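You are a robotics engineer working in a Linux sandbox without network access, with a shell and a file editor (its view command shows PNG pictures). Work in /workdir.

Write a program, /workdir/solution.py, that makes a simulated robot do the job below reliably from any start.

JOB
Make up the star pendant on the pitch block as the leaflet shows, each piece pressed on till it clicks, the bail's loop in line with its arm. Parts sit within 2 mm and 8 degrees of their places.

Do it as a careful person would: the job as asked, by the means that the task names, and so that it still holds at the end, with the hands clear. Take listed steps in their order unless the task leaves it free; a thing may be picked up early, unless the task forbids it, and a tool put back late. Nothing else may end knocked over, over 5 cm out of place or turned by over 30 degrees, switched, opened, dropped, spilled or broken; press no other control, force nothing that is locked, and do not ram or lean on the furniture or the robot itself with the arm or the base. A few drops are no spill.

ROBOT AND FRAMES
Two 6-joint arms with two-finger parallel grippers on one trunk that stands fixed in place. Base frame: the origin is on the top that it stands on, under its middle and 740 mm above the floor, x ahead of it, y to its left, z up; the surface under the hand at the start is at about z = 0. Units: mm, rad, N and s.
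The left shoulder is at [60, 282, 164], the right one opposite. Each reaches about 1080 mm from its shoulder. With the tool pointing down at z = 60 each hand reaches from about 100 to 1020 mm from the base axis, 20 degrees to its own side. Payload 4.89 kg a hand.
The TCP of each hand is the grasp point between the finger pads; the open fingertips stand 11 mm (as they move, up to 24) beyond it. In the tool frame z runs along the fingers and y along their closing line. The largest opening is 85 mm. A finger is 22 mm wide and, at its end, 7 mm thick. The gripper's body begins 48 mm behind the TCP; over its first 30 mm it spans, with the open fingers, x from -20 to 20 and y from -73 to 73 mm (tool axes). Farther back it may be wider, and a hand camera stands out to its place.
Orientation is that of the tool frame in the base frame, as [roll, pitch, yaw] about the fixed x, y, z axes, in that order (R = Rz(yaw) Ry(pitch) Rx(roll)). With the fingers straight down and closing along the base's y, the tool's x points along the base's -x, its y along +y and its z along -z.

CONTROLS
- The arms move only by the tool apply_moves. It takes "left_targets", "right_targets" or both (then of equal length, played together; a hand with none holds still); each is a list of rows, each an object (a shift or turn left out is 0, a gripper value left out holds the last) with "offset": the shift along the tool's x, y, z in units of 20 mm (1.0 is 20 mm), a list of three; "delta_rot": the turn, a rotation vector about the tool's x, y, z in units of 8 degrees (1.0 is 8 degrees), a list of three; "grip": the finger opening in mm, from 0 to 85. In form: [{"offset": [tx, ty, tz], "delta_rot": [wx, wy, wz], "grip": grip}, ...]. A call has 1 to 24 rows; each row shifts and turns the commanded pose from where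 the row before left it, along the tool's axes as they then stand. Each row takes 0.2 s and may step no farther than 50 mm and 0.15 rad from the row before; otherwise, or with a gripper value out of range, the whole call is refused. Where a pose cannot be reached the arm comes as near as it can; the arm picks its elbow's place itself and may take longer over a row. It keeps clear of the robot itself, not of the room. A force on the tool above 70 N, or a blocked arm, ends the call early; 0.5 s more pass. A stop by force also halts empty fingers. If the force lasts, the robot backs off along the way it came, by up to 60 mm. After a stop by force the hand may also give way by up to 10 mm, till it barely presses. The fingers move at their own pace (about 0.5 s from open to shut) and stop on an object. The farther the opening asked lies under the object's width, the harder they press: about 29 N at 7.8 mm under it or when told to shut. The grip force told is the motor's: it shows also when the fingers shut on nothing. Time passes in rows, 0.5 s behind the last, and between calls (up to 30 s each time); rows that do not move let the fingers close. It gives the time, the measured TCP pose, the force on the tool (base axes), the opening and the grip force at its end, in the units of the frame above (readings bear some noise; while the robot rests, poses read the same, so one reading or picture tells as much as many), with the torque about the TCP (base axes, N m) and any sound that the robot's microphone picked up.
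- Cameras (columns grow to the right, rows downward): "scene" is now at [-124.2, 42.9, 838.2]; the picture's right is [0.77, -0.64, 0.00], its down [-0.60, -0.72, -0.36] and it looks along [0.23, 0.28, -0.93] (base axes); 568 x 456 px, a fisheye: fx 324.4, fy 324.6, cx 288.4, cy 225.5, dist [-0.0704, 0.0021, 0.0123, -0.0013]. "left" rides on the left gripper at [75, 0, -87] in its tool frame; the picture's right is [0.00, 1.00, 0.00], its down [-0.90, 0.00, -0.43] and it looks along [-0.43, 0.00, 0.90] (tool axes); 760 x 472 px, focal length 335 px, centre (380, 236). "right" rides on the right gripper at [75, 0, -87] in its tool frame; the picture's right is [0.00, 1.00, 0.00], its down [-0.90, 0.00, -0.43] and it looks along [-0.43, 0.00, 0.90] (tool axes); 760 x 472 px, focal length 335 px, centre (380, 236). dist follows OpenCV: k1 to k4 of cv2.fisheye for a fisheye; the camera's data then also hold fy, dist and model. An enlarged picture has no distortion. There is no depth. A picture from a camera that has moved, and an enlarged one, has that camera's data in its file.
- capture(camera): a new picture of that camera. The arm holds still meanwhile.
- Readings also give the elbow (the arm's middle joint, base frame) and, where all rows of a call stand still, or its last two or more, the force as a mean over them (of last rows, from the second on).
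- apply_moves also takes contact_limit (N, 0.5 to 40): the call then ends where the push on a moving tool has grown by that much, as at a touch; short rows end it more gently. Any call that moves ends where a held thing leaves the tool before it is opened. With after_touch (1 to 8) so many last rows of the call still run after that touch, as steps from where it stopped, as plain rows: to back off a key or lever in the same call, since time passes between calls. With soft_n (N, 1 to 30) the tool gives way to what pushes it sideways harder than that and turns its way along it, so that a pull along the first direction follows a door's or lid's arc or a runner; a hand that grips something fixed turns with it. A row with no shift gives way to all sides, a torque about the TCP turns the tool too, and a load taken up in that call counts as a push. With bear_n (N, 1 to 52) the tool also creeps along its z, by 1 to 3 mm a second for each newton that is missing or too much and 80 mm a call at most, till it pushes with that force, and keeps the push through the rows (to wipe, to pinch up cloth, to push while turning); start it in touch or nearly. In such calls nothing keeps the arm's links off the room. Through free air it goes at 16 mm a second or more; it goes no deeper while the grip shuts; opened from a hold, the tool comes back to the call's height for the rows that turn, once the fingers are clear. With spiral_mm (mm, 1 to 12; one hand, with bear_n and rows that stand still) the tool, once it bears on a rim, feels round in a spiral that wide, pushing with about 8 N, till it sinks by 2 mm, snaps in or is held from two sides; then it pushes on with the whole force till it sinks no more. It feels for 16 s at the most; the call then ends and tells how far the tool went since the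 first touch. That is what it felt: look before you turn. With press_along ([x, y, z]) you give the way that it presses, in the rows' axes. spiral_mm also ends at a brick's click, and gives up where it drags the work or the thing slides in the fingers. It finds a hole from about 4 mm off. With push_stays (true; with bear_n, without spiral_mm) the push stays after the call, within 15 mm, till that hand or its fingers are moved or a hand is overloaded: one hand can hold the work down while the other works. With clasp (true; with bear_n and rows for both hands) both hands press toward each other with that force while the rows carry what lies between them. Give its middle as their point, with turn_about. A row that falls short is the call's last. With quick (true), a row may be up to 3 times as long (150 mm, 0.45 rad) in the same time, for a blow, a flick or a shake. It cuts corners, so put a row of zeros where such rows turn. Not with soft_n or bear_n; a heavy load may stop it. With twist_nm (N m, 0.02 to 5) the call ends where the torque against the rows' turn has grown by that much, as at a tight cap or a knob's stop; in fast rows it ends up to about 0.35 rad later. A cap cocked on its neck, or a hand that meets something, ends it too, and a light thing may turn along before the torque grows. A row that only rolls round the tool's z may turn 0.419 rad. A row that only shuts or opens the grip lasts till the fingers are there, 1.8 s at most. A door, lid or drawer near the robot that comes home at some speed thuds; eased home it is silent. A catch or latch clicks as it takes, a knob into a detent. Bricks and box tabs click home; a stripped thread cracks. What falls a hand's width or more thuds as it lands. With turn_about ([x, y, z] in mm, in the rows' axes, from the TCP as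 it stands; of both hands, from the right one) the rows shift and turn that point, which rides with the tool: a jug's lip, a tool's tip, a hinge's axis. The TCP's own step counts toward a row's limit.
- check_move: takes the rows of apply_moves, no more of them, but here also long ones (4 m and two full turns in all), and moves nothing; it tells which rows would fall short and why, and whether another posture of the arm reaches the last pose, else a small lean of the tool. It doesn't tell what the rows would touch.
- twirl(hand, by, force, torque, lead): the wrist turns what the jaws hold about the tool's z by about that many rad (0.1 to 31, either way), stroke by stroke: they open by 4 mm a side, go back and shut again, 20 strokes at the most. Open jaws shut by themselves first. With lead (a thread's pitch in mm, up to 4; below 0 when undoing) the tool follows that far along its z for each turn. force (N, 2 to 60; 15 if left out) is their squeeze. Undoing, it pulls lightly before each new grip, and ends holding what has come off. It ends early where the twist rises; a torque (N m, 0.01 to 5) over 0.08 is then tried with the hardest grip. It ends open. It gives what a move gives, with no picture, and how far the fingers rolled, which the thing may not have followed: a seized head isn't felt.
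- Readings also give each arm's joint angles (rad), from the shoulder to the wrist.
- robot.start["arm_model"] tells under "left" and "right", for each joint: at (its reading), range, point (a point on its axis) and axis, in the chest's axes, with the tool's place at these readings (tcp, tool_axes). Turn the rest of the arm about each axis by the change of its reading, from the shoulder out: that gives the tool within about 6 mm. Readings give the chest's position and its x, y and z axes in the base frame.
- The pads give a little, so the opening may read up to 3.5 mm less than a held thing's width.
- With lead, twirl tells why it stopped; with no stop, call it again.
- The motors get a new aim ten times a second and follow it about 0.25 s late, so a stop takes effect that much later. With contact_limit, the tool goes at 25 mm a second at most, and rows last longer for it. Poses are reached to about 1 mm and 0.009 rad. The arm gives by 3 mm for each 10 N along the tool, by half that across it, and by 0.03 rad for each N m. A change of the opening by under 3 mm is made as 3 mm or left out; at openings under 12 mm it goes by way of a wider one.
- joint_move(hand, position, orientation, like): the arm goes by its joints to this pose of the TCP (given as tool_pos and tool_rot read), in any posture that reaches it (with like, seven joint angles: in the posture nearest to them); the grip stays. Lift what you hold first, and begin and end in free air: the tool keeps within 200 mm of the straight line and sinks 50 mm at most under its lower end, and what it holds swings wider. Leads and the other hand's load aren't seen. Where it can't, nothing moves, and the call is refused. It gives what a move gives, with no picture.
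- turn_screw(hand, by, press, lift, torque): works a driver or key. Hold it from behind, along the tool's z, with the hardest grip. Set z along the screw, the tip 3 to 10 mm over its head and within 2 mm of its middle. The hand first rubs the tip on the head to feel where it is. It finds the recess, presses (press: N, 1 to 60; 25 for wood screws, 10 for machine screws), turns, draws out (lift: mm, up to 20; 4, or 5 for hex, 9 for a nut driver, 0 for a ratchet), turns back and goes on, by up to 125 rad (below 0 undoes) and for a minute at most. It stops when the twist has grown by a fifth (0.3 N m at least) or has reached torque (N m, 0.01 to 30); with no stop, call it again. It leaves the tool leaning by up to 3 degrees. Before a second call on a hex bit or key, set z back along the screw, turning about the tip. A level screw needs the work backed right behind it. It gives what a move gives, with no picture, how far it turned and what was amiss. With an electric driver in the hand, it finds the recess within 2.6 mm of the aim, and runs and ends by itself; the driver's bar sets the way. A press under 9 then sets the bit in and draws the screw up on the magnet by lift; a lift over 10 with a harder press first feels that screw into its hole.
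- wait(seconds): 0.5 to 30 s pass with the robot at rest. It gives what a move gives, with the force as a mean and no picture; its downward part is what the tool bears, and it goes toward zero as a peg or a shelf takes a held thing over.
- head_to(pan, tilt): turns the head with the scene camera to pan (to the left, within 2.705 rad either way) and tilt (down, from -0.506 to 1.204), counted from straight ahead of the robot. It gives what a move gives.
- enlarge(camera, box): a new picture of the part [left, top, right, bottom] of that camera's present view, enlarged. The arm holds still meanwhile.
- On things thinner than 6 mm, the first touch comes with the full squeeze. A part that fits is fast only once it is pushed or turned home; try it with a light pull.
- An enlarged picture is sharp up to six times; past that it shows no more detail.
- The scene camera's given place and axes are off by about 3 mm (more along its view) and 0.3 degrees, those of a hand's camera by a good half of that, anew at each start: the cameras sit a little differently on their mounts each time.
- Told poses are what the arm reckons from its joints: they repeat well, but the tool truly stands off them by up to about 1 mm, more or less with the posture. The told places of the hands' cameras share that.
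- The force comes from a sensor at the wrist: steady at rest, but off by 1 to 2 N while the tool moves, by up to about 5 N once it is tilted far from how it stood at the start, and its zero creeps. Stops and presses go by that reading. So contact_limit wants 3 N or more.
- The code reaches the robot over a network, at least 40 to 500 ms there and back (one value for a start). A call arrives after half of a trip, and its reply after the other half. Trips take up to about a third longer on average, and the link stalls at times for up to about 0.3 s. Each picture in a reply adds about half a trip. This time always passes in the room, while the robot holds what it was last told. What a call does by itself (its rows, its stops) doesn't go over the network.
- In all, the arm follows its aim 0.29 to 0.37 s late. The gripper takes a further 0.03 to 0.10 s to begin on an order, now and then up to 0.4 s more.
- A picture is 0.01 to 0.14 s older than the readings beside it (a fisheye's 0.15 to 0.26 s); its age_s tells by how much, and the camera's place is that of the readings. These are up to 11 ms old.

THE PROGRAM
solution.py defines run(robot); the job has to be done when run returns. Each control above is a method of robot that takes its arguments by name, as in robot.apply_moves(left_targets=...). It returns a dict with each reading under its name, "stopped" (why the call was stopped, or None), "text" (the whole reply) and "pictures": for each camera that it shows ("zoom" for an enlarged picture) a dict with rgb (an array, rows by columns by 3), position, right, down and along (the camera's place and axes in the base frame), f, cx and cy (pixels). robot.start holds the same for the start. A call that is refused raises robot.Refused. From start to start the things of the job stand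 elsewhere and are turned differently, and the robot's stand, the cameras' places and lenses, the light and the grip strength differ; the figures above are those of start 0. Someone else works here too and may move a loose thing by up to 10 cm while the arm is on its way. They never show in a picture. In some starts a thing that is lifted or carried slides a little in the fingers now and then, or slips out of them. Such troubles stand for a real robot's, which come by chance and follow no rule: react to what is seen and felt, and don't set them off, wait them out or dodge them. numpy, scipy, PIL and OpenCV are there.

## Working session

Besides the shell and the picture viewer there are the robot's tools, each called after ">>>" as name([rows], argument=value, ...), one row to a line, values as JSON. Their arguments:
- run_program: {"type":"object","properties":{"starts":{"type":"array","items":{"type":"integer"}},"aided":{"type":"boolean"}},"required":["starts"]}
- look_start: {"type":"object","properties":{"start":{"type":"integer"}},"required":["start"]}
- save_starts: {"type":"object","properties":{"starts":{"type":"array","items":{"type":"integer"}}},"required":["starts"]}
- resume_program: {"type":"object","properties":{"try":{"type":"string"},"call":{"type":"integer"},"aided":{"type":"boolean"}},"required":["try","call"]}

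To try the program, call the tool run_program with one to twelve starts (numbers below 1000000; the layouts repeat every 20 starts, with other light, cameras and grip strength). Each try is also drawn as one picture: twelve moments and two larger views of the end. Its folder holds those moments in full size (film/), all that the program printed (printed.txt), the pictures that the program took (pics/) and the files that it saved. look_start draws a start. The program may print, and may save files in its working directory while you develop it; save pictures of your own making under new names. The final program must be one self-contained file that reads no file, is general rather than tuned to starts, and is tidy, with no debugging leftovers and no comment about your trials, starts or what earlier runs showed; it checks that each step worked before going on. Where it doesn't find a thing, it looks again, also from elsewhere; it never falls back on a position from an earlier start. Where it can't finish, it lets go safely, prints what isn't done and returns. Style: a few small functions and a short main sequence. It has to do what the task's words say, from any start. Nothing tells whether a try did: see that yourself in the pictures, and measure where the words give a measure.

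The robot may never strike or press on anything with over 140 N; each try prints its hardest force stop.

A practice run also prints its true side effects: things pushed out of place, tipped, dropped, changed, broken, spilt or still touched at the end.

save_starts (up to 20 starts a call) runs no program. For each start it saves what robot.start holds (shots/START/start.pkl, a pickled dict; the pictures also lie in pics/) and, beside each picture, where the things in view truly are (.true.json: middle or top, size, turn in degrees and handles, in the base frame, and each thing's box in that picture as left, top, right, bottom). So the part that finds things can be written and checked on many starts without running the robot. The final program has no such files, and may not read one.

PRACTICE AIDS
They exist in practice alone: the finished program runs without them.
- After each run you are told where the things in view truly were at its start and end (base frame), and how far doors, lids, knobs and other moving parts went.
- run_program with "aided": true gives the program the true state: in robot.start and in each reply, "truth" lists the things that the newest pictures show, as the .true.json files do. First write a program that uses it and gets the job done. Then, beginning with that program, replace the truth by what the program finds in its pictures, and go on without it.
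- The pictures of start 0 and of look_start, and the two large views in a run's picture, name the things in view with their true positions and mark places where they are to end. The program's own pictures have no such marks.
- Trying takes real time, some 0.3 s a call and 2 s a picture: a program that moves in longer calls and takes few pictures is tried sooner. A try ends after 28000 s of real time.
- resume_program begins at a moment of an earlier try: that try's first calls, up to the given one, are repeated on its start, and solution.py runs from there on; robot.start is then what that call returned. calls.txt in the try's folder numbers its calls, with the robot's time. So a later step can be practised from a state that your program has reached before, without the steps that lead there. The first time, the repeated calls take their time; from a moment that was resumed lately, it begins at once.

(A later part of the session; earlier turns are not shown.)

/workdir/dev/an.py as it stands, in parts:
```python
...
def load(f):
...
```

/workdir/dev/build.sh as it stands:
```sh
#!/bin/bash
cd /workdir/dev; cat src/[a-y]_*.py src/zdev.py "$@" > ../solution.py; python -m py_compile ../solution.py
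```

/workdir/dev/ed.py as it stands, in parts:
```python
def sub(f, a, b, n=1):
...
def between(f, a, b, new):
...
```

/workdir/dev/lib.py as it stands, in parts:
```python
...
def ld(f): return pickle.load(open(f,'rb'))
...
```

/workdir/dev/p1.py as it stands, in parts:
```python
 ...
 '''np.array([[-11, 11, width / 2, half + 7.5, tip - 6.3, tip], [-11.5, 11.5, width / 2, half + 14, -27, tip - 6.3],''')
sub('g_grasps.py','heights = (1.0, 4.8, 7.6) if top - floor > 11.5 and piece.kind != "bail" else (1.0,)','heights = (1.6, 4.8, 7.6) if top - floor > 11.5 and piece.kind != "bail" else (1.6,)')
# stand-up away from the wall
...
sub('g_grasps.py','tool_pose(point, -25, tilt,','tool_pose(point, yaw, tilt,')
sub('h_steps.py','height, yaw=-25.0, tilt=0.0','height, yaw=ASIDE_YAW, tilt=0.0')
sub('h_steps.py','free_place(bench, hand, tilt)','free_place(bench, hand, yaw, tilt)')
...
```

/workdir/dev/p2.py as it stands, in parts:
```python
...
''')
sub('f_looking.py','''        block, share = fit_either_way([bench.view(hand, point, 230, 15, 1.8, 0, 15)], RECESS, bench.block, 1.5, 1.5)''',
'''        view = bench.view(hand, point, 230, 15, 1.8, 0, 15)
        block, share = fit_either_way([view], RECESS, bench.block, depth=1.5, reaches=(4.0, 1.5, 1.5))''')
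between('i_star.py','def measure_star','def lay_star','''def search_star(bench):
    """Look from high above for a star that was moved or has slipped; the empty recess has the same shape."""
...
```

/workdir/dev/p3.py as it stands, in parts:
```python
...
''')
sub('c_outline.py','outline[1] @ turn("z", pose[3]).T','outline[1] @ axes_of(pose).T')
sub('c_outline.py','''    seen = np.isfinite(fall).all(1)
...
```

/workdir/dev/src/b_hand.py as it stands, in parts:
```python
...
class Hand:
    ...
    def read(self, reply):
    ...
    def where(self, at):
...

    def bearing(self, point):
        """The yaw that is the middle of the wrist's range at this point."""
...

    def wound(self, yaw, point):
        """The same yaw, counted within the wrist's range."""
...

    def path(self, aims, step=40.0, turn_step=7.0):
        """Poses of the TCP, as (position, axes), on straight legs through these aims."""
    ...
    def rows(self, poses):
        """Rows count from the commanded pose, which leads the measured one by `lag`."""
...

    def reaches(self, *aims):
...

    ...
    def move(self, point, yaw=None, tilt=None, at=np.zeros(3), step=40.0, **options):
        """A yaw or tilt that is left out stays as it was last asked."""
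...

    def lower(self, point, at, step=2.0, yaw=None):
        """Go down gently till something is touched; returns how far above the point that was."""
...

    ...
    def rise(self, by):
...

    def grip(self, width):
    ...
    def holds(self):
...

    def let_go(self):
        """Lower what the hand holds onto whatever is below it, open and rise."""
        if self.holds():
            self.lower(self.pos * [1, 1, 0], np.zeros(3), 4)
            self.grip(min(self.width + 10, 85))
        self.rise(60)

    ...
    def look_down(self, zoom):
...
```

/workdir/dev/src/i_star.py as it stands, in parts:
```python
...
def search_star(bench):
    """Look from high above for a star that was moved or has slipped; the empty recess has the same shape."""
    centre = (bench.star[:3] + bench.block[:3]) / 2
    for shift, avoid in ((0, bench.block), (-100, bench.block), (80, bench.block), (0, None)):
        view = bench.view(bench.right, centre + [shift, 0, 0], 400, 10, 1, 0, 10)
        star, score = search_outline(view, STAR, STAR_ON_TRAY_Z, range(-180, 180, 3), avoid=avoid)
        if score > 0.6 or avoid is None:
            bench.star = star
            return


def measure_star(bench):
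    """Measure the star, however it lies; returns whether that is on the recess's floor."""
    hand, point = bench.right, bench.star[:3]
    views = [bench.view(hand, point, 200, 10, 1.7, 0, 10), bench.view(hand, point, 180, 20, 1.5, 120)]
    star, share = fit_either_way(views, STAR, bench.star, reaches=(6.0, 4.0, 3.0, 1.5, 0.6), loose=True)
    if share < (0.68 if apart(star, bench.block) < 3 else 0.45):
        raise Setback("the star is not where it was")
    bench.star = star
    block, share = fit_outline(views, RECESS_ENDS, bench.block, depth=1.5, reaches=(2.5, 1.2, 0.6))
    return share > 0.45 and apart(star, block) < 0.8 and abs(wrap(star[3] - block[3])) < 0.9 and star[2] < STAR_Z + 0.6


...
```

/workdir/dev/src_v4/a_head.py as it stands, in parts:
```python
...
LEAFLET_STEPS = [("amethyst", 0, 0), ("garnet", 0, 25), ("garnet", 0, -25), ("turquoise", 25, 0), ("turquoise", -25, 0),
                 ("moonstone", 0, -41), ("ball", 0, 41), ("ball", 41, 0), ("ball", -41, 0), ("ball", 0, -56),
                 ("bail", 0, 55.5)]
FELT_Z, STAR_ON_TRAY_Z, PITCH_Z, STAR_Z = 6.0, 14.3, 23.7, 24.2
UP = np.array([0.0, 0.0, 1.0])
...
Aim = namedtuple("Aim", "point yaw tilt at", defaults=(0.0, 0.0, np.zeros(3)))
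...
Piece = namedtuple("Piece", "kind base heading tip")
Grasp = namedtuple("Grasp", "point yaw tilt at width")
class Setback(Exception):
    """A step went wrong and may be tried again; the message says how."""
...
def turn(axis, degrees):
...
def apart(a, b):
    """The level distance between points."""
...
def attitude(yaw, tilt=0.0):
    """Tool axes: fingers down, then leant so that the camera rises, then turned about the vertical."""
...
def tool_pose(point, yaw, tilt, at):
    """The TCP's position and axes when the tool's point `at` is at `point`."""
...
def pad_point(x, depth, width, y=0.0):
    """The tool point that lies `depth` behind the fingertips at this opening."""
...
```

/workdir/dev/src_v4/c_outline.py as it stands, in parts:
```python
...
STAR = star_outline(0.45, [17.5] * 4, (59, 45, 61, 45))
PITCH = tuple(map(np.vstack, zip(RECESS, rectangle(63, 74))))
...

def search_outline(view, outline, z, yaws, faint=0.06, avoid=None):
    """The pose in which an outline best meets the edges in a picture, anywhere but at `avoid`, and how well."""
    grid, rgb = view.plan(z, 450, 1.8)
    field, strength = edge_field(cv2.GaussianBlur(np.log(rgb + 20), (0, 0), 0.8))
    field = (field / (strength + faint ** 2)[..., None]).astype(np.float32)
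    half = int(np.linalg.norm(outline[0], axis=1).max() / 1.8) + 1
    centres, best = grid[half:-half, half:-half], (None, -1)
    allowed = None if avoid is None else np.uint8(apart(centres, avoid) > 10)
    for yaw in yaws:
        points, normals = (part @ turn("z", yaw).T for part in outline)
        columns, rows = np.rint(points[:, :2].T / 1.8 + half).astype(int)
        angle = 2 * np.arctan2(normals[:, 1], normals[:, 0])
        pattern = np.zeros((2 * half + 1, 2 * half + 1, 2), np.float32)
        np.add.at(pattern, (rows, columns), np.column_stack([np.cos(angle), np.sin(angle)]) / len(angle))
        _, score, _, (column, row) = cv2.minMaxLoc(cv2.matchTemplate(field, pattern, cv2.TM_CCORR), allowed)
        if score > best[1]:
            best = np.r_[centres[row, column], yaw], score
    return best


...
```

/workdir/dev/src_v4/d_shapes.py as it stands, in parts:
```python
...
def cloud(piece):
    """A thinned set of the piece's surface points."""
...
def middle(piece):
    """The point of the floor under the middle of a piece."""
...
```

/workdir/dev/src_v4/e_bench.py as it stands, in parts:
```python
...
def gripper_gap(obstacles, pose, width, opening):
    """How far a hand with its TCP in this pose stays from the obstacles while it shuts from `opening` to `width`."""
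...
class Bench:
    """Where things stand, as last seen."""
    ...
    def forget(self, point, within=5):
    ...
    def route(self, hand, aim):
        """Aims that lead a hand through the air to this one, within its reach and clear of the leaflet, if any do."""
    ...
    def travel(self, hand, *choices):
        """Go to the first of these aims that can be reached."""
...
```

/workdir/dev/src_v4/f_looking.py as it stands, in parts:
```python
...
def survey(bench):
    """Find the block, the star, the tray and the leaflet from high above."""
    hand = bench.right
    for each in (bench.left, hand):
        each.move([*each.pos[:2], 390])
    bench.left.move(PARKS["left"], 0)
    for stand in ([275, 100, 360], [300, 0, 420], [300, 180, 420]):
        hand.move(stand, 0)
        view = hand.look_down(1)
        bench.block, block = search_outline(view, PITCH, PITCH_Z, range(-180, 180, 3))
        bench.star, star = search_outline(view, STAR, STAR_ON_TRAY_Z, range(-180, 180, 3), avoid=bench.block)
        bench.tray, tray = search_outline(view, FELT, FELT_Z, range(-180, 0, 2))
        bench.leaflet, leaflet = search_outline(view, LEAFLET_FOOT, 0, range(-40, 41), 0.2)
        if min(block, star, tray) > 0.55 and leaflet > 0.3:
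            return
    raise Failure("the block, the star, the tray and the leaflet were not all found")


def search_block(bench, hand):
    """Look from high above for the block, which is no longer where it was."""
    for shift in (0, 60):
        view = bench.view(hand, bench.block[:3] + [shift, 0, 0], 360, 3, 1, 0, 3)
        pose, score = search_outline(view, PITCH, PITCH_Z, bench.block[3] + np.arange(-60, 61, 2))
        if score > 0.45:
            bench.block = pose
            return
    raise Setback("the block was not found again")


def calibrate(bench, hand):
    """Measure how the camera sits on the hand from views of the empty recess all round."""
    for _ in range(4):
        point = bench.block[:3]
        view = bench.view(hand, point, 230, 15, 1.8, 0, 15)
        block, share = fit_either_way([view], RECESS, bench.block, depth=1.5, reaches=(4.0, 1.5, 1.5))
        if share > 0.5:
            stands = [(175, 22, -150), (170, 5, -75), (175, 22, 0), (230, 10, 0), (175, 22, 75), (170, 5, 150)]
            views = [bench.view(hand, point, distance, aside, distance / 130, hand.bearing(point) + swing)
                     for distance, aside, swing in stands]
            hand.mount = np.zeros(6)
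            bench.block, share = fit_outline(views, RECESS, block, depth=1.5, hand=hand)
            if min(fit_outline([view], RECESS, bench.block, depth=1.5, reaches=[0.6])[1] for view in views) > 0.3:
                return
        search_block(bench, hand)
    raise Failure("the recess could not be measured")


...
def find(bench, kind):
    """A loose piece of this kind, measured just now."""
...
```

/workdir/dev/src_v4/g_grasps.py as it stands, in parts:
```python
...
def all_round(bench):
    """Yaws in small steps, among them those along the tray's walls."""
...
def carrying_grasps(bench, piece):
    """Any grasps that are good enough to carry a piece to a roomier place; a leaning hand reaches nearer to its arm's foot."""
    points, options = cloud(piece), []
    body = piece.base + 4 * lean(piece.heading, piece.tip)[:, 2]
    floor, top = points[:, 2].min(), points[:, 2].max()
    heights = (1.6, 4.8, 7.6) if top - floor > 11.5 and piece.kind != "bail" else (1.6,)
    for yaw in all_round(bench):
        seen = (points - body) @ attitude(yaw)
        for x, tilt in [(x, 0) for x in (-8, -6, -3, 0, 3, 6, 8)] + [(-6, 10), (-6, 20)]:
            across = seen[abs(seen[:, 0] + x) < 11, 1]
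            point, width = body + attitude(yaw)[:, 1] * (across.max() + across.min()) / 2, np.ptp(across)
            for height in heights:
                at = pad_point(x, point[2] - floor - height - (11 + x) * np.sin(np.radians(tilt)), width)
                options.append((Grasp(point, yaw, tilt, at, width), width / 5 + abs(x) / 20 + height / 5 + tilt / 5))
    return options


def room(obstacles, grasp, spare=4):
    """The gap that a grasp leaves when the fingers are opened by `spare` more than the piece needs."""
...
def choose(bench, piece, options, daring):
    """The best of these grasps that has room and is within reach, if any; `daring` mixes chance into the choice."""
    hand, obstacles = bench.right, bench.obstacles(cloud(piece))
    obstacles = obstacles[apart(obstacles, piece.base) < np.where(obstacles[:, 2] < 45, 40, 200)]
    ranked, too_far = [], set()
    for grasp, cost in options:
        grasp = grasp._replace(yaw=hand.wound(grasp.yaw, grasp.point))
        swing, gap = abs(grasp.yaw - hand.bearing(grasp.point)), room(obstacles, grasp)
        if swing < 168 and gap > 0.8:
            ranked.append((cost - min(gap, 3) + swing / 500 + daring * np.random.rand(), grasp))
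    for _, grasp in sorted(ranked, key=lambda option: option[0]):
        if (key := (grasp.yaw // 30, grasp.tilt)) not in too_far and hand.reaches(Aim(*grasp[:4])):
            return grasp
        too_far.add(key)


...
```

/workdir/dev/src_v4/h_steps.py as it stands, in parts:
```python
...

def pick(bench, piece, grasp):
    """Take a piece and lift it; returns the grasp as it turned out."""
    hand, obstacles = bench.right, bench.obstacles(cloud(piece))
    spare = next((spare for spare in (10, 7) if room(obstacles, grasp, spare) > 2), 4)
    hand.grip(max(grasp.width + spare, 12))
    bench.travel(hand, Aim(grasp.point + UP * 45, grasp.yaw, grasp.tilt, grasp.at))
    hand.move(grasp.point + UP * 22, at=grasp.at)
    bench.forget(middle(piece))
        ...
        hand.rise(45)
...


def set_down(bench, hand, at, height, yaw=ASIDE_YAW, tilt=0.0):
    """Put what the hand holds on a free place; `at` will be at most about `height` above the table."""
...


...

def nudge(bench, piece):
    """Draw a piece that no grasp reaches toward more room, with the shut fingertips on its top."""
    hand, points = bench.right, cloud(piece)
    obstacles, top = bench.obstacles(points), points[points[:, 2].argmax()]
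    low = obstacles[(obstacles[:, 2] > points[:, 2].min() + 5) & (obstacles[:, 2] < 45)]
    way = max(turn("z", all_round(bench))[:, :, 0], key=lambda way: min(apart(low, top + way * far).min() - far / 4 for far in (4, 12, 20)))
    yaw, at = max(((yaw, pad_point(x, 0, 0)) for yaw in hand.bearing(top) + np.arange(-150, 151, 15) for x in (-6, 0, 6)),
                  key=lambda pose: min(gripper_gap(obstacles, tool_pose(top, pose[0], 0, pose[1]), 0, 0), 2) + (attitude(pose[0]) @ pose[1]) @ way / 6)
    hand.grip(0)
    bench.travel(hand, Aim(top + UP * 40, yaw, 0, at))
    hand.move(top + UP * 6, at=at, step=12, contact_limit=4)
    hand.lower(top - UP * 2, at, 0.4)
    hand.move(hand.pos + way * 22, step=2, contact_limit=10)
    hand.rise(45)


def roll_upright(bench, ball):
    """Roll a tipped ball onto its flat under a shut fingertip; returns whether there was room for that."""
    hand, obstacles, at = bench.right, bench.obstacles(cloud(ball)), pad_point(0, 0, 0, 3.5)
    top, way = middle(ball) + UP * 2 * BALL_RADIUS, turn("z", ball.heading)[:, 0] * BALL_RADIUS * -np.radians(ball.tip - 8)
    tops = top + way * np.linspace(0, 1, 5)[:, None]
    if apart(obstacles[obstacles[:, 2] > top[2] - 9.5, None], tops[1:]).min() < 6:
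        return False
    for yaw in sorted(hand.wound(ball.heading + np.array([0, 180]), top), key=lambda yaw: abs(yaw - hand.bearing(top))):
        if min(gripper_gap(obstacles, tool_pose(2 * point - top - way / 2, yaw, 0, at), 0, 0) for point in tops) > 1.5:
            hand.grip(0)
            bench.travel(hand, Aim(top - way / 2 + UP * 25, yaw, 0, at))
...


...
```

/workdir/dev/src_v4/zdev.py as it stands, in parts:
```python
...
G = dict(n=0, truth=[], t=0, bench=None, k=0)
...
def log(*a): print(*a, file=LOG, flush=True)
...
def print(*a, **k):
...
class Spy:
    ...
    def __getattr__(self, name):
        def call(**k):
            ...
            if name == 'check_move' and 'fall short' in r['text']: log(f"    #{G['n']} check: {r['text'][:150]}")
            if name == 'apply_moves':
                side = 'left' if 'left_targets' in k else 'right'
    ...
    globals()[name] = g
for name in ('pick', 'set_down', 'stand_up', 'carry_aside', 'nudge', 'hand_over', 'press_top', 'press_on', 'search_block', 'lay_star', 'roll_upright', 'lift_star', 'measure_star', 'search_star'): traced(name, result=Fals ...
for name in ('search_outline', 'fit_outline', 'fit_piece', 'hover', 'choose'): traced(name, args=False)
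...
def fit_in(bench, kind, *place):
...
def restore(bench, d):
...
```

View /workdir/pics/w.png

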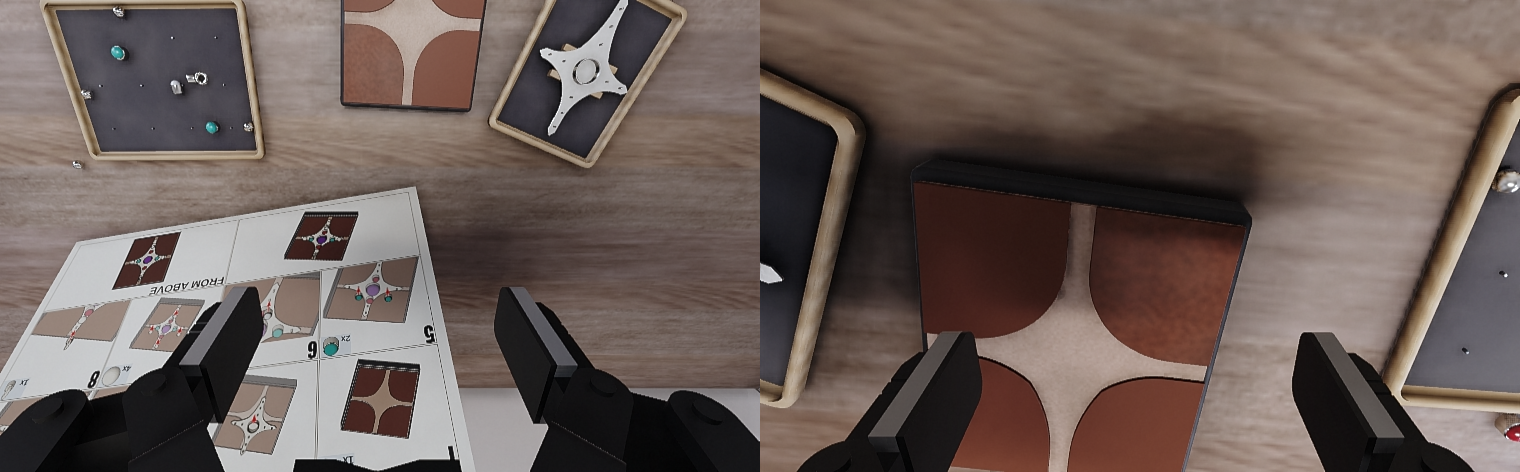

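```bash
cd /workdir/dev && cat > mkstate.py <<'E'
from lib import *
d=ld(sys.argv[1])
def r(o):
    if isinstance(o,(list,tuple)): return [r(x) for x in o]
    if isinstance(o,np.ndarray): return np.round(o.astype(float),2).tolist()
    if isinstance(o,(float,np.floating)): return round(float(o),2)
    return o
print('STATE =',{k:r(v) for k,v in d.items() if k not in('spots','examined')})
E
(echo; python mkstate.py /workdir/runs/025_start235/s0457.pk; cat <<'E'
def main(robot):
    b = Bench(robot); restore(b, STATE); h = b.right; h.read(robot.start); h.asked = h.yaw, 0
    piece = Piece('ball', np.array([342.94, -13.63, 6.]), 0, 0)
    g = Grasp(piece.base, 59.8, 0, pad_point(2, -1.6, 9.9), 9.9)
    h.grip(17); b.travel(h, Aim(g.point + UP * 45, g.yaw, 0, g.at)); h.move(g.point + UP * 22, at=g.at); h.lower(g.point, g.at)
    def F(s):
        r = robot.wait(seconds=1); h.read(r); print(s, h.pos, h.force, r['right_torque'], h.width)
    F('open'); h.grip(0); F('shut')
    for k in (2, 2, 3, 5, 10):
        h.rise(k); F(f'up {k}'); h.look_down(1)
E
) > e15.py; ./build.sh e15.py
```

```text
(no output)
```

>>> resume_program(try="025_start235", call=469)

```text
start 235: the program ran to its end; ended at 670 s after 23 calls; force stops 0; side effects: star ball is still touched; picture: runs/026_start235/film.png
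truly, at the start (base frame, mm): pitch block middle [312.0, 140.0, 12.0], turned -86.0 degrees; big silver star middle [293.0, 342.0, 17.0], turned -101.0 degrees; amethyst middle [263.0, -115.0, 15.0], turned -90.0 degrees; leaflet middle [545.0, 159.0, 133.0], turned -100.0 degrees; plate tray middle [294.0, 342.0, 7.0], turned -101.0 degrees
truly, at the end (base frame, mm): pitch block middle [312.0, 140.0, 12.0], turned -86.0 degrees; big silver star middle [313.0, 139.0, 26.0], turned -86.0 degrees; moonstone setting middle [273.0, 136.0, 30.0], turned 144.0 degrees; drilled silver ball middle [302.0, -70.0, 24.0], turned -38.0 degrees; drilled silver ball middle [342.0, -15.0, 33.0], turned 0.0 degrees; bail middle [260.0, -16.0, 27.0], turned 150.0 degrees; stone tray middle [298.0, -71.0, 20.0], turned -95.0 degrees; leaflet middle [545.0, 159.0, 133.0], turned -100.0 degrees; plate tray middle [294.0, 342.0, 7.0], turned -101.0 degrees
open [343.8 -12.3  33. ] [-0.5 -0.3  0.5] [0.04, -0.06, 0.01] 16.8
shut [343.7 -12.4  33. ] [-0.8 -0.5  0.5] [0.01, -0.04, 0.07] 9.6
up 2 [343.8 -12.5  34.7] [-0.4 -0.4 -0.9] [0.01, -0.06, 0.06] 9.6
up 2 [343.4 -12.6  36. ] [-0.2 -0.9 -1.1] [0.11, -0.04, 0.06] 9.6
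up 3 [343.2 -12.8  39.2] [ 0.  -0.8 -1.6] [0.07, 0.01, 0.06] 9.6
up 5 [343.3 -12.8  44. ] [ 0.  -0.4 -1.3] [0.02, -0.03, 0.06] 9.6
up 10 [343.  -13.   54.3] [-0.3 -0.1 -1.4] [0.01, -0.09, 0.05] 9.6
calls 23 sim 670s real 29s
```

```bash
cd /workdir/dev && (echo; python mkstate.py /workdir/runs/025_start235/s0457.pk; cat <<'E'
def main(robot):
    b = Bench(robot); restore(b, STATE); h = b.right; h.read(robot.start); h.asked = h.yaw, 0
    piece = Piece('ball', np.array([342.94, -13.63, 6.]), 0, 0)
    g = Grasp(piece.base, 59.8, 0, pad_point(6, -1.6, 9.9), 9.9)
    h.grip(17); b.travel(h, Aim(g.point + UP * 45, g.yaw, 0, g.at)); h.move(g.point + UP * 22, at=g.at); h.lower(g.point, g.at)
    def F(s):
        r = robot.wait(seconds=1); h.read(r); print(s, h.pos, h.force, r['right_torque'], h.width, round(h.tilt, 1)); return r
    r = F('open'); print(r['text'], list(r)); h.grip(0); F('shut')
    heel = pad_point(-11, 0, 9.9); p = h.where(heel); p[2] = 5.0
    for t in (8, 12, 16, 20, 24):
        h.move(p, tilt=t, at=heel, step=1); F(f'tilt {t}')
    h.rise(4); F('up'); h.move(h.where(g.at) + UP * 8, tilt=0, at=g.at, step=5); F('level'); h.look_down(1)
E
) > e15.py; ./build.sh e15.py
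```

```text
(no output)
```

>>> resume_program(try="025_start235", call=469, aided=true)

```text
start 235: the program ran to its end; ended at 679 s after 23 calls; force stops 0; side effects: star ball is still touched; picture: runs/027_start235/film.png
truly, at the start (base frame, mm): pitch block middle [312.0, 140.0, 12.0], turned -86.0 degrees; big silver star middle [293.0, 342.0, 17.0], turned -101.0 degrees; amethyst middle [263.0, -115.0, 15.0], turned -90.0 degrees; leaflet middle [545.0, 159.0, 133.0], turned -100.0 degrees; plate tray middle [294.0, 342.0, 7.0], turned -101.0 degrees
truly, at the end (base frame, mm): pitch block middle [312.0, 140.0, 12.0], turned -86.0 degrees; big silver star middle [313.0, 139.0, 26.0], turned -86.0 degrees; moonstone setting middle [273.0, 136.0, 30.0], turned 144.0 degrees; drilled silver ball middle [306.0, -71.0, 10.0], turned -35.0 degrees; drilled silver ball middle [343.0, -14.0, 26.0], turned 2.0 degrees; bail middle [261.0, -19.0, 9.0], turned 129.0 degrees; stone tray middle [301.0, -72.0, 7.0], turned -92.0 degrees; leaflet middle [545.0, 159.0, 133.0], turned -100.0 degrees; plate tray middle [294.0, 342.0, 7.0], turned -101.0 degrees
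open [346.   -8.6  32. ] [-0.8  0.   0.5] [0.0, -0.11, 0.02] 16.8 0.0
time_s: 653.0
left_tool_pos: [540.7, 299.2, 499.2]
left_tool_rot: [3.14, 0.0, -3.138]
left_ft_force: [-0.1, -0.4, -0.3]
left_mean force: [0.09, -0.44, -0.35]
left_torque: [0.05, -0.02, -0.01]
left_width: 85.2
left_gripper_force: 0.1
left_joint angles: [-0.026, 0.038, 0.0, 1.133, 1.171, 1.573, -0.023]
left_elbow: [75.9, 413.0, 589.0]
right_tool_pos: [346.0, -8.6, 32.0]
right_tool_rot: [-3.14, 0.0, -2.098]
right_ft_force: [-0.8, 0.0, 0.5]
right_mean force: [-0.68, -0.17, 0.49]
right_torque: [0.0, -0.11, 0.02]
right_width: 16.8
right_gripper_force: 0.0
right_joint angles: [0.693, 0.3, 0.0, 2.126, 2.426, 1.573, -0.351]
right_elbow: [152.0, -334.0, 570.0]
chest position: [0.0, 0.1, 163.9]
chest axes: [[1.0, 0.0, 0.0], [0.0, 1.0, 0.0], [0.0, 0.0, 1.0]]
head pan, tilt: [0.271, 0.852] ['stopped', 'text', 'time_s', 'left_tool_pos', 'left_tool_rot', 'left_ft_force', 'left_mean force', 'left_torque', 'left_width', 'left_gripper_force', 'left_joint angles', 'left_elbow', 'right_tool_pos', 'right_tool_rot', 'right_ft_force', 'right_mean force', 'right_torque', 'right_width', 'right_gripper_force', 'right_joint angles', 'right_elbow', 'chest position', 'chest axes', 'head pan, tilt', 'truth', 'pictures']
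shut [345.9  -8.6  32. ] [-1.3 -0.7  0.8] [0.06, -0.09, 0.08] 9.6 0.1
tilt 8 [347.9  -5.8  31.7] [-0.4 -1.4  2.3] [0.37, -0.24, 0.02] 9.6 7.4
tilt 12 [348.8  -3.6  32.3] [-0.3 -2.2  4.4] [0.44, -0.27, -0.02] 9.6 12.2
tilt 16 [349.1  -3.1  32.7] [-1.3 -2.1  6.9] [0.23, -0.09, -0.03] 9.6 16.3
tilt 20 [350.4  -1.4  32.9] [-1.4 -2.   7.5] [0.24, -0.08, -0.05] 9.6 20.1
tilt 24 [351.1   0.6  33. ] [ 0.1 -4.9  8.2] [0.26, -0.11, -0.07] 9.6 24.3
up [350.9   0.6  35.4] [-0.4 -2.   0.7] [0.31, -0.09, -0.07] 9.6 24.1
level [345.4  -7.8  47.1] [-0.4  0.3  0. ] [-0.02, -0.04, 0.0] 9.6 -0.1
calls 23 sim 678s real 39s
```

```bash
cd /workdir/dev && (echo; python mkstate.py /workdir/runs/025_start225/s0230.pk; cat <<'E'
def main(robot):
    b = Bench(robot); restore(b, STATE); h = b.right; h.read(robot.start); h.asked = h.yaw, 0
    h.grip(22); h.rise(40); b.travel(h, Aim(np.array([200., -75, 150]), 0, 0))
    for p in ([25.5, -63.7, 4], [70, -40, 4], [85, 0, 4]):
      for tilt in (0, 20, 30, 40, 55):
        ok = []
        for yaw in range(-90, 271, 15):
            aim = Aim(np.array(p, float), h.wound(yaw, np.array(p)), tilt, pad_point(-6, 0, 12))
            t = robot.check_move(right_targets=h.rows(h.path([aim], 150, 40))[:24])['text']
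            if 'fall short' not in t: ok.append(yaw)
        print(p, tilt, ok)
E
) > e15.py; ./build.sh e15.py
```

```text
(no output)
```

>>> resume_program(try="025_start225", call=230)

```text
start 225: the program ran to its end; ended at 371 s after 379 calls; force stops 0; side effects: none; picture: runs/028_start225/film.png
truly, at the start (base frame, mm): pitch block middle [199.0, 135.0, 12.0], turned -93.0 degrees; big silver star middle [208.0, 320.0, 17.0], turned -89.0 degrees; amethyst middle [158.0, -139.0, 15.0], turned -75.0 degrees; leaflet middle [433.0, 84.0, 133.0], turned -83.0 degrees; plate tray middle [209.0, 320.0, 7.0], turned -89.0 degrees
truly, at the end (base frame, mm): pitch block middle [199.0, 135.0, 12.0], turned -93.0 degrees; big silver star middle [200.0, 135.0, 26.0], turned -93.0 degrees; amethyst middle [201.0, 135.0, 32.0], turned -120.0 degrees; garnet setting middle [226.0, 134.0, 30.0], turned -147.0 degrees; garnet setting middle [25.0, -64.0, 6.0], turned -88.0 degrees; turquoise setting middle [248.0, -125.0, 12.0], turned 79.0 degrees; turquoise setting middle [285.0, -102.0, 6.0], turned 41.0 degrees; moonstone setting middle [194.0, 27.0, 5.0], turned -120.0 degrees; drilled silver ball middle [245.0, -12.0, 10.0], turned -90.0 degrees; drilled silver ball middle [219.0, 4.0, 10.0], turned 8.0 degrees; drilled silver ball middle [256.0, 29.0, 4.0], turned 176.0 degrees; drilled silver ball middle [237.0, -180.0, 4.0], turned -77.0 degrees; bail middle [175.0, -55.0, 9.0], turned -142.0 degrees; stone tray middle [203.0, -75.0, 7.0], turned -90.0 degrees; leaflet middle [433.0, 84.0, 133.0], turned -83.0 degrees; plate tray middle [209.0, 320.0, 7.0], turned -89.0 degrees
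[25.5, -63.7, 4] 0 [90, 105, 120, 135, 150]
[25.5, -63.7, 4] 20 [-90, -75, -60, -45, 270]
[25.5, -63.7, 4] 30 [-45, -30]
[25.5, -63.7, 4] 40 [-30, -15]
[25.5, -63.7, 4] 55 [-30, -15, 0]
[70, -40, 4] 0 [-60, 0, 90, 105, 120, 135, 150, 165, 180, 195, 210]
[70, -40, 4] 20 [-90, -75, -60, -45, -30, -15, 0, 15, 30, 45, 255, 270]
[70, -40, 4] 30 [-60, -45, -30, -15, 0, 15, 30, 45]
[70, -40, 4] 40 [-45, -30, -15, 0, 15, 30, 45]
[70, -40, 4] 55 [-45, -30, -15, 0, 15, 30, 45]
[85, 0, 4] 0 [-45, -30, 30, 45, 120, 135, 150, 165, 180, 195, 210, 225, 240]
[85, 0, 4] 20 [-75, -60, -45, -30, -15, 0, 15, 30, 45, 60, 75]
[85, 0, 4] 30 [-75, -60, -45, -30, -15, 0, 15, 30, 45, 60, 75]
[85, 0, 4] 40 [-60, -45, -30, -15, 0, 15, 30, 45, 60, 75]
[85, 0, 4] 55 [-45, -30, -15, 0, 15, 30, 45, 60]
calls 379 sim 318s real 86s
```

```bash
cd /workdir/dev && python - <<'E'
from ed import *
sub('c_outline.py','''def search_outline(view, outline, z, yaws, faint=0.06, avoid=None):
    """The pose in which an outline best meets the edges in a picture, anywhere but at `avoid`, and how well."""''',
'''def search_outline(view, outline, z, yaws, faint=0.06, around=(0, 0), least=0, most=np.inf):
    """The pose, so far from a point, in which an outline best meets the edges in a picture, and how well it does."""''')
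sub('c_outline.py','''    allowed = None if avoid is None else np.uint8(apart(centres, avoid) > 10)
''','''    allowed = np.uint8((least <= apart(centres, around)) & (apart(centres, around) < most))
''')
sub('f_looking.py','range(-180, 180, 3), avoid=bench.block)','range(-180, 180, 3), around=bench.block, least=10)')
between('f_looking.py','    for shift in (0, 60):','def calibrate','''    finds = []
    for shift in (0, -70, 70):
        view = bench.view(hand, bench.block[:3] + [shift, 0, 0], 400, 12, 1, 0, 12)
        finds.append(search_outline(view, PITCH, PITCH_Z, bench.block[3] + np.arange(-60, 61, 2), around=bench.block, most=135))
        if finds[-1][1] > 0.7:
            break
    pose, score = max(finds, key=lambda find: find[1])
    if score < 0.45:
        raise Setback("the block was not found again")
    bench.block = pose


''')
between('i_star.py','    for shift, avoid in','def measure_star','''    for shift, least in ((0, 10), (-100, 10), (80, 10), (0, 0)):
        view = bench.view(bench.right, centre + [shift, 0, 0], 400, 10, 1, 0, 10)
        bench.star, score = search_outline(view, STAR, STAR_ON_TRAY_Z, range(-180, 180, 3), around=bench.block, least=least)
        if score > 0.6:
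            return


''')
sub('g_grasps.py','hand.reaches(Aim(*grasp[:4]))','bench.route(hand, Aim(*grasp[:4]))')
sub('g_grasps.py','''    heights = (1.6, 4.8, 7.6) if top - floor > 11.5 and piece.kind != "bail" else (1.6,)
''','''    heights = (1.6, 4.8, 7.6) if top - floor > 11.5 and piece.kind != "bail" else (1.6,)
    heights = heights if piece.tip or piece.kind == "amethyst" else heights[:2]
''')
sub('b_hand.py','''    def let_go(self):''','''    def load(self):
        """The weight that the hand bears, from an arbitrary zero."""
        return -self.robot.wait(seconds=0.5)[self.side + "_mean force"][2]

    def let_go(self):''')
between('h_steps.py','def pick(','def set_down','''def pry(hand, grasp):
    """Lever the held piece off a pin of the tray, with the fingers' heel on the felt."""
    side = 1 if grasp.at[0] >= 0 else -1
    heel = pad_point(-11 * side, 0, grasp.width)
    hand.lower(grasp.point, grasp.at)
    hand.move([*hand.where(heel)[:2], FELT_Z - 1], tilt=28 * side, at=heel, step=1, contact_limit=25)
    hand.rise(4)
    hand.move(grasp.point + UP * 9, tilt=grasp.tilt, at=grasp.at, step=3)


def pick(bench, piece, grasp):
    """Take a piece and lift it; returns the grasp as it turned out."""
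    hand, obstacles = bench.right, bench.obstacles(cloud(piece))
    spare = next((spare for spare in (10, 7) if room(obstacles, grasp, spare) > 2), 4)
    hand.grip(max(grasp.width + spare, 12))
    bench.travel(hand, Aim(grasp.point + UP * 45, grasp.yaw, grasp.tilt, grasp.at))
    hand.move(grasp.point + UP * 22, at=grasp.at)
    bench.forget(middle(piece))
    heavy = hand.load() + 0.9
    if hand.lower(grasp.point, grasp.at) > 1.3:
        hand.rise(45)
        raise Setback(f"the fingers met something above the {piece.kind}")
    hand.grip(0)
    at = hand.rot.T @ (grasp.point - hand.pos) * [1, 0, 1]
    hand.rise(8)
    if stuck := hand.load() > heavy:
        pry(hand, grasp)
        if hand.load() > heavy:
            hand.let_go()
    hand.rise(37)
    if stuck or not hand.holds():
        raise Setback(f"the {piece.kind} stuck to the tray" if stuck else f"the fingers did not get the {piece.kind}")
    return grasp._replace(at=at)


''')
between('h_steps.py','def nudge(','def roll_upright','''def nudge(bench, piece):
    """Move a piece that no grasp reaches toward more room, with the shut fingertips.

    They push it from behind if it stands out above what is round it, and else draw it along by its top."""
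    hand, points = bench.right, cloud(piece)
    obstacles, top = bench.obstacles(points), points[points[:, 2].argmax()]
    low = obstacles[(obstacles[:, 2] > points[:, 2].min() + 3) & (obstacles[:, 2] < 45)]
    heading = max(all_round(bench), key=lambda way: min(apart(low, top + turn("z", way)[:, 0] * far).min() - far / 4 for far in (4, 12, 20)))
    way, level = turn("z", heading)[:, 0], low[apart(low, top) < 30, 2].max(initial=top[2] - 8) + 1
    if top[2] - level > 1.5:
        start, at = np.r_[top[:2], level] - way * (((top - points) @ way).max() + 9), pad_point(0, 0, 0)
        yaw = hand.bearing(top) + (heading - hand.bearing(top)) % 180 - 90
    else:
        start = top - UP * 2
        yaw, at = max(((yaw, pad_point(x, 0, 0)) for yaw in hand.bearing(top) + np.arange(-150, 151, 15) for x in (-6, 0, 6)),
                      key=lambda pose: min(gripper_gap(obstacles, tool_pose(top, pose[0], 0, pose[1]), 0, 0), 2)
                      + (attitude(pose[0]) @ pose[1]) @ way / 6)
    hand.grip(0)
    bench.travel(hand, Aim(start + UP * 40, yaw, 0, at))
    hand.move(start + UP * 8, at=at, step=12, contact_limit=4)
    hand.lower(start, at, 0.4)
    hand.move(hand.pos + way * 22, step=2, contact_limit=10)
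    hand.rise(45)


''')
sub('zdev.py',"for name in ('pick', ","for name in ('pry', 'pick', ")
sub('zdev.py',"            if name == 'apply_moves':","            if name == 'wait': log(f\"    #{G['n']} mean {r['right_mean force']}\")\n            if name == 'apply_moves':")
E
cat > rs.py <<'E'
import subprocess, sys
# rs.py RUN CALL : continue the job from a fit_in snapshot
run, n = sys.argv[1], int(sys.argv[2])
st = subprocess.run(['python', 'mkstate.py', f'/workdir/runs/{run}/f{n:04d}.pk'], capture_output=True, text=True).stdout
count = sys.argv[3] if len(sys.argv) > 3 else '1'
open('e15.py', 'w').write('\n' + st + f'''
def main(robot):
    b = Bench(robot); restore(b, STATE)
    for h in (b.left, b.right): h.read(robot.start); h.asked = h.yaw, h.tilt
    for step in LEAFLET_STEPS[len(b.fitted):][:{count}]: fit_in(b, *step)
''')
subprocess.run(['./build.sh', 'e15.py'])
E
python rs.py 025_start236 320 7; ./lg2.sh 025_start239 | grep -v check: | sed -n '/=== .*ball/,$p' | grep -B7 -A1 "Trying" | cut -c1-180 | head -70
```

```text
#562 scan [ 141.92 -155.39 6. ] sil0.25@211,-104 sil0.17@266,-89 sil0.15@40,20 sil0.14@28,-13 sil0.12@231,-228 sil0.11@267,-226 sil0.11@178,-230
#762 identify silver [ 230.57 -228.44 0. ] -> (ball, [ 232.02 -227.29 0. ], 0, 0) TRUTH ('ball', [232.0, -227.0, 4.0], -144.0, 0)
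 choose -> ([ 232.02 -227.29 0. ], -90.24, 0, [ 8. 0. 26.1], 9.90)
#763 t1052 pick (ball, [ 232.02 -227.29 0. ], 0, 0) ([ 232.02 -227.29 0. ], -90.24, 0, [ 8. 0. 26.1], 9.90)
 #769 r {'cl': 3.5} pos [232.0, -235.2, 25.6] F [0.4, -0.1, 0.2] w 20.4 
#771 t1074 press_on right ball (-41, 0) [ 7.91 -0. 25.6 ]
 #773 r pos [250.4, -131.4, 71.5] F [0.3, -0.9, 0.1] w 0.0 8: the held thing left the tool 
Trying again: 8: the held thing left the tool
#777 scan [ 251.92 -125.39 6. ] sil0.37@279,43 sil0.35@279,33 sil0.27@229,-125 sil0.26@210,-104 sil0.09@178,-230
--
#836 scan [ 142.23 -155.65 6. ] sil0.25@211,-105 sil0.15@40,20 sil0.13@28,-14 sil0.12@178,-230 sil0.12@268,-90 sil0.10@269,-227
#858 identify silver [ 178.39 -230.22 0. ] -> (ball, [ 179.04 -228.92 0. ], 0, 0) TRUTH ('ball', [179.0, -229.0, 4.0], 34.0, 0)
 choose -> None
 choose -> ([ 179.03 -228.92 4. ], 82.28, 10, [-6. 0. 22.96], 9.86)
#868 t1202 pick (ball, [ 179.04 -228.92 0. ], 0, 0) ([ 179.03 -228.92 4. ], 82.28, 10, [-6. 0. 22.96], 9.86)
 #873 r {'cl': 3.5} pos [178.3, -231.3, 27.9] F [-0.1, 0.0, 0.5] w 13.9 
 #875 r pos [177.9, -231.5, 55.5] F [0.3, -0.2, 0.0] w 0.0 3: the held thing left the tool 
Trying again: the fingers did not get the ball
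#880 scan [ 252.23 -125.65 6. ] sil0.39@279,44 sil0.37@279,33 sil0.24@210,-104 sil0.07@179,-230
--
#889 scan [ 141.67 -155.35 6. ] sil0.22@211,-105 sil0.17@41,21 sil0.13@28,-13 sil0.12@180,-230 sil0.10@266,-89 sil0.09@267,-225
#915 identify silver [ 180.11 -230.38 0. ] -> (ball, [ 181.66 -229.48 0. ], 0, 0) TRUTH ('ball', [182.0, -230.0, 4.0], 33.0, 0)
 choose -> None
 choose -> ([ 181.66 -229.48 4. ], 89.75, 10, [-6. 0. 22.96], 9.83)
#925 t1260 pick (ball, [ 181.66 -229.48 0. ], 0, 0) ([ 181.66 -229.48 4. ], 89.75, 10, [-6. 0. 22.96], 9.83)
 #930 r {'cl': 3.5} pos [182.0, -231.0, 27.9] F [-0.2, -0.2, 0.8] w 20.1 
 #932 r pos [181.6, -230.8, 59.0] F [0.0, -0.3, -0.1] w 0.0 3: the held thing left the tool 
Trying again: the fingers did not get the ball
#937 scan [ 251.67 -125.35 6. ] sil0.45@280,33 sil0.43@279,42 sil0.25@211,-104 sil0.07@180,-231
--
#1151 scan [ 142.04 -155.83 6. ] sil0.25@212,-104 sil0.23@181,-229 sil0.07@184,-36 sil0.07@295,-244
#1169 identify silver [ 180.8 -229.43 0. ] -> (ball, [ 181.65 -230.18 0. ], 0, 0) TRUTH ('ball', [181.0, -230.0, 4.0], 32.0, 0)
 choose -> None
 choose -> ([ 181.65 -230.18 4. ], 89.73, 10, [-6. 0. 22.96], 9.83)
#1179 t1516 pick (ball, [ 181.65 -230.18 0. ], 0, 0) ([ 181.65 -230.18 4. ], 89.73, 10, [-6. 0. 22.96], 9.83)
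 #1184 r {'cl': 3.5} pos [182.3, -231.8, 28.9] F [-0.2, -0.1, 0.9] w 20.1 
 #1186 r pos [182.6, -231.7, 60.7] F [-0.2, 0.1, 0.3] w 0.0 3: the held thing left the tool 
Trying again: the fingers did not get the ball
#1191 scan [ 252.04 -125.83 6. ] sil0.42@280,34 sil0.41@279,43 sil0.23@210,-104 sil0.10@181,-231
--
#1210 scan [252.01 74.64 6. ] sil0.45@329,93 sil0.42@278,149 sil0.26@209,-108 sil0.25@228,93 sil0.10@283,265 sil0.10@258,263 sil0.09@351,225
#1213 scan [ 142.01 -155.36 6. ] sil0.22@211,-104 sil0.19@40,21 sil0.15@266,-89 sil0.13@28,-12 sil0.11@181,-231 sil0.11@267,-224 sil0.09@265,-214
#1429 identify silver [ 180.62 -230.83 0. ] -> (ball, [ 181.87 -230.28 0. ], 0, 0) TRUTH ('ball', [182.0, -230.0, 4.0], 32.0, 0)
 choose -> None
 choose -> ([ 181.87 -230.28 4. ], 89.73, 20, [-6. 0. 23.8], 9.83)
#1440 t1681 pick (ball, [ 181.87 -230.28 0. ], 0, 0) ([ 181.87 -230.28 4. ], 89.73, 20, [-6. 0. 23.8], 9.83)
 #1445 r {'cl': 3.5} pos [181.8, -228.0, 28.2] F [-0.6, 0.5, 1.6] w 13.9 
Trying again: the fingers did not get the ball
#1451 scan [ 252.01 -125.36 6. ] sil0.40@280,33 sil0.39@279,43 sil0.27@210,-105 sil0.09@183,-233
```

>>> resume_program(try="025_start236", call=320, aided=true)

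```text
start 236: the program ran to its end; ended at 1644 s after 887 calls; force stops 0; side effects: none; picture: runs/029_start236/film.png
truly, at the start (base frame, mm): pitch block middle [318.0, 146.0, 12.0], turned -97.0 degrees; big silver star middle [297.0, 337.0, 17.0], turned -89.0 degrees; leaflet middle [527.0, 108.0, 133.0], turned -88.0 degrees; stone tray middle [303.0, -75.0, 7.0], turned -90.0 degrees; plate tray middle [298.0, 337.0, 7.0], turned -89.0 degrees
truly, at the end (base frame, mm): pitch block middle [318.0, 146.0, 12.0], turned -97.0 degrees; big silver star middle [319.0, 146.0, 26.0], turned -97.0 degrees; amethyst middle [320.0, 146.0, 32.0], turned 85.0 degrees; garnet setting middle [345.0, 143.0, 30.0], turned 8.0 degrees; garnet setting middle [295.0, 148.0, 30.0], turned -59.0 degrees; turquoise setting middle [317.0, 121.0, 30.0], turned -113.0 degrees; turquoise setting middle [323.0, 170.0, 30.0], turned -45.0 degrees; moonstone setting middle [279.0, 150.0, 30.0], turned -46.0 degrees; drilled silver ball middle [315.0, 105.0, 28.0], turned -74.0 degrees; drilled silver ball middle [360.0, 141.0, 28.0], turned -137.0 degrees; drilled silver ball middle [325.0, 186.0, 28.0], turned -74.0 degrees; bail middle [375.0, 139.0, 34.0], turned -96.0 degrees; leaflet middle [527.0, 108.0, 133.0], turned -88.0 degrees; plate tray middle [298.0, 337.0, 7.0], turned -89.0 degrees; stone tray middle [303.0, -75.0, 7.0], turned -90.0 degrees
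Trying again: the moonstone stuck to the tray
Trying again: the moonstone stuck to the tray
Trying again: the moonstone stuck to the tray
Trying again: the fingers did not get the ball
Trying again: the fingers did not get the ball
Trying again: the ball stuck to the tray
Trying again: the ball stuck to the tray
Trying again: the ball stuck to the tray
Trying again: the fingers did not get the ball
Trying again: the ball stuck to the tray
Trying again: stopped in row 9 (right hand): the held thing left the tool; the commanded pose is now the measured one
calls 887 sim 1644s real 1268s
```

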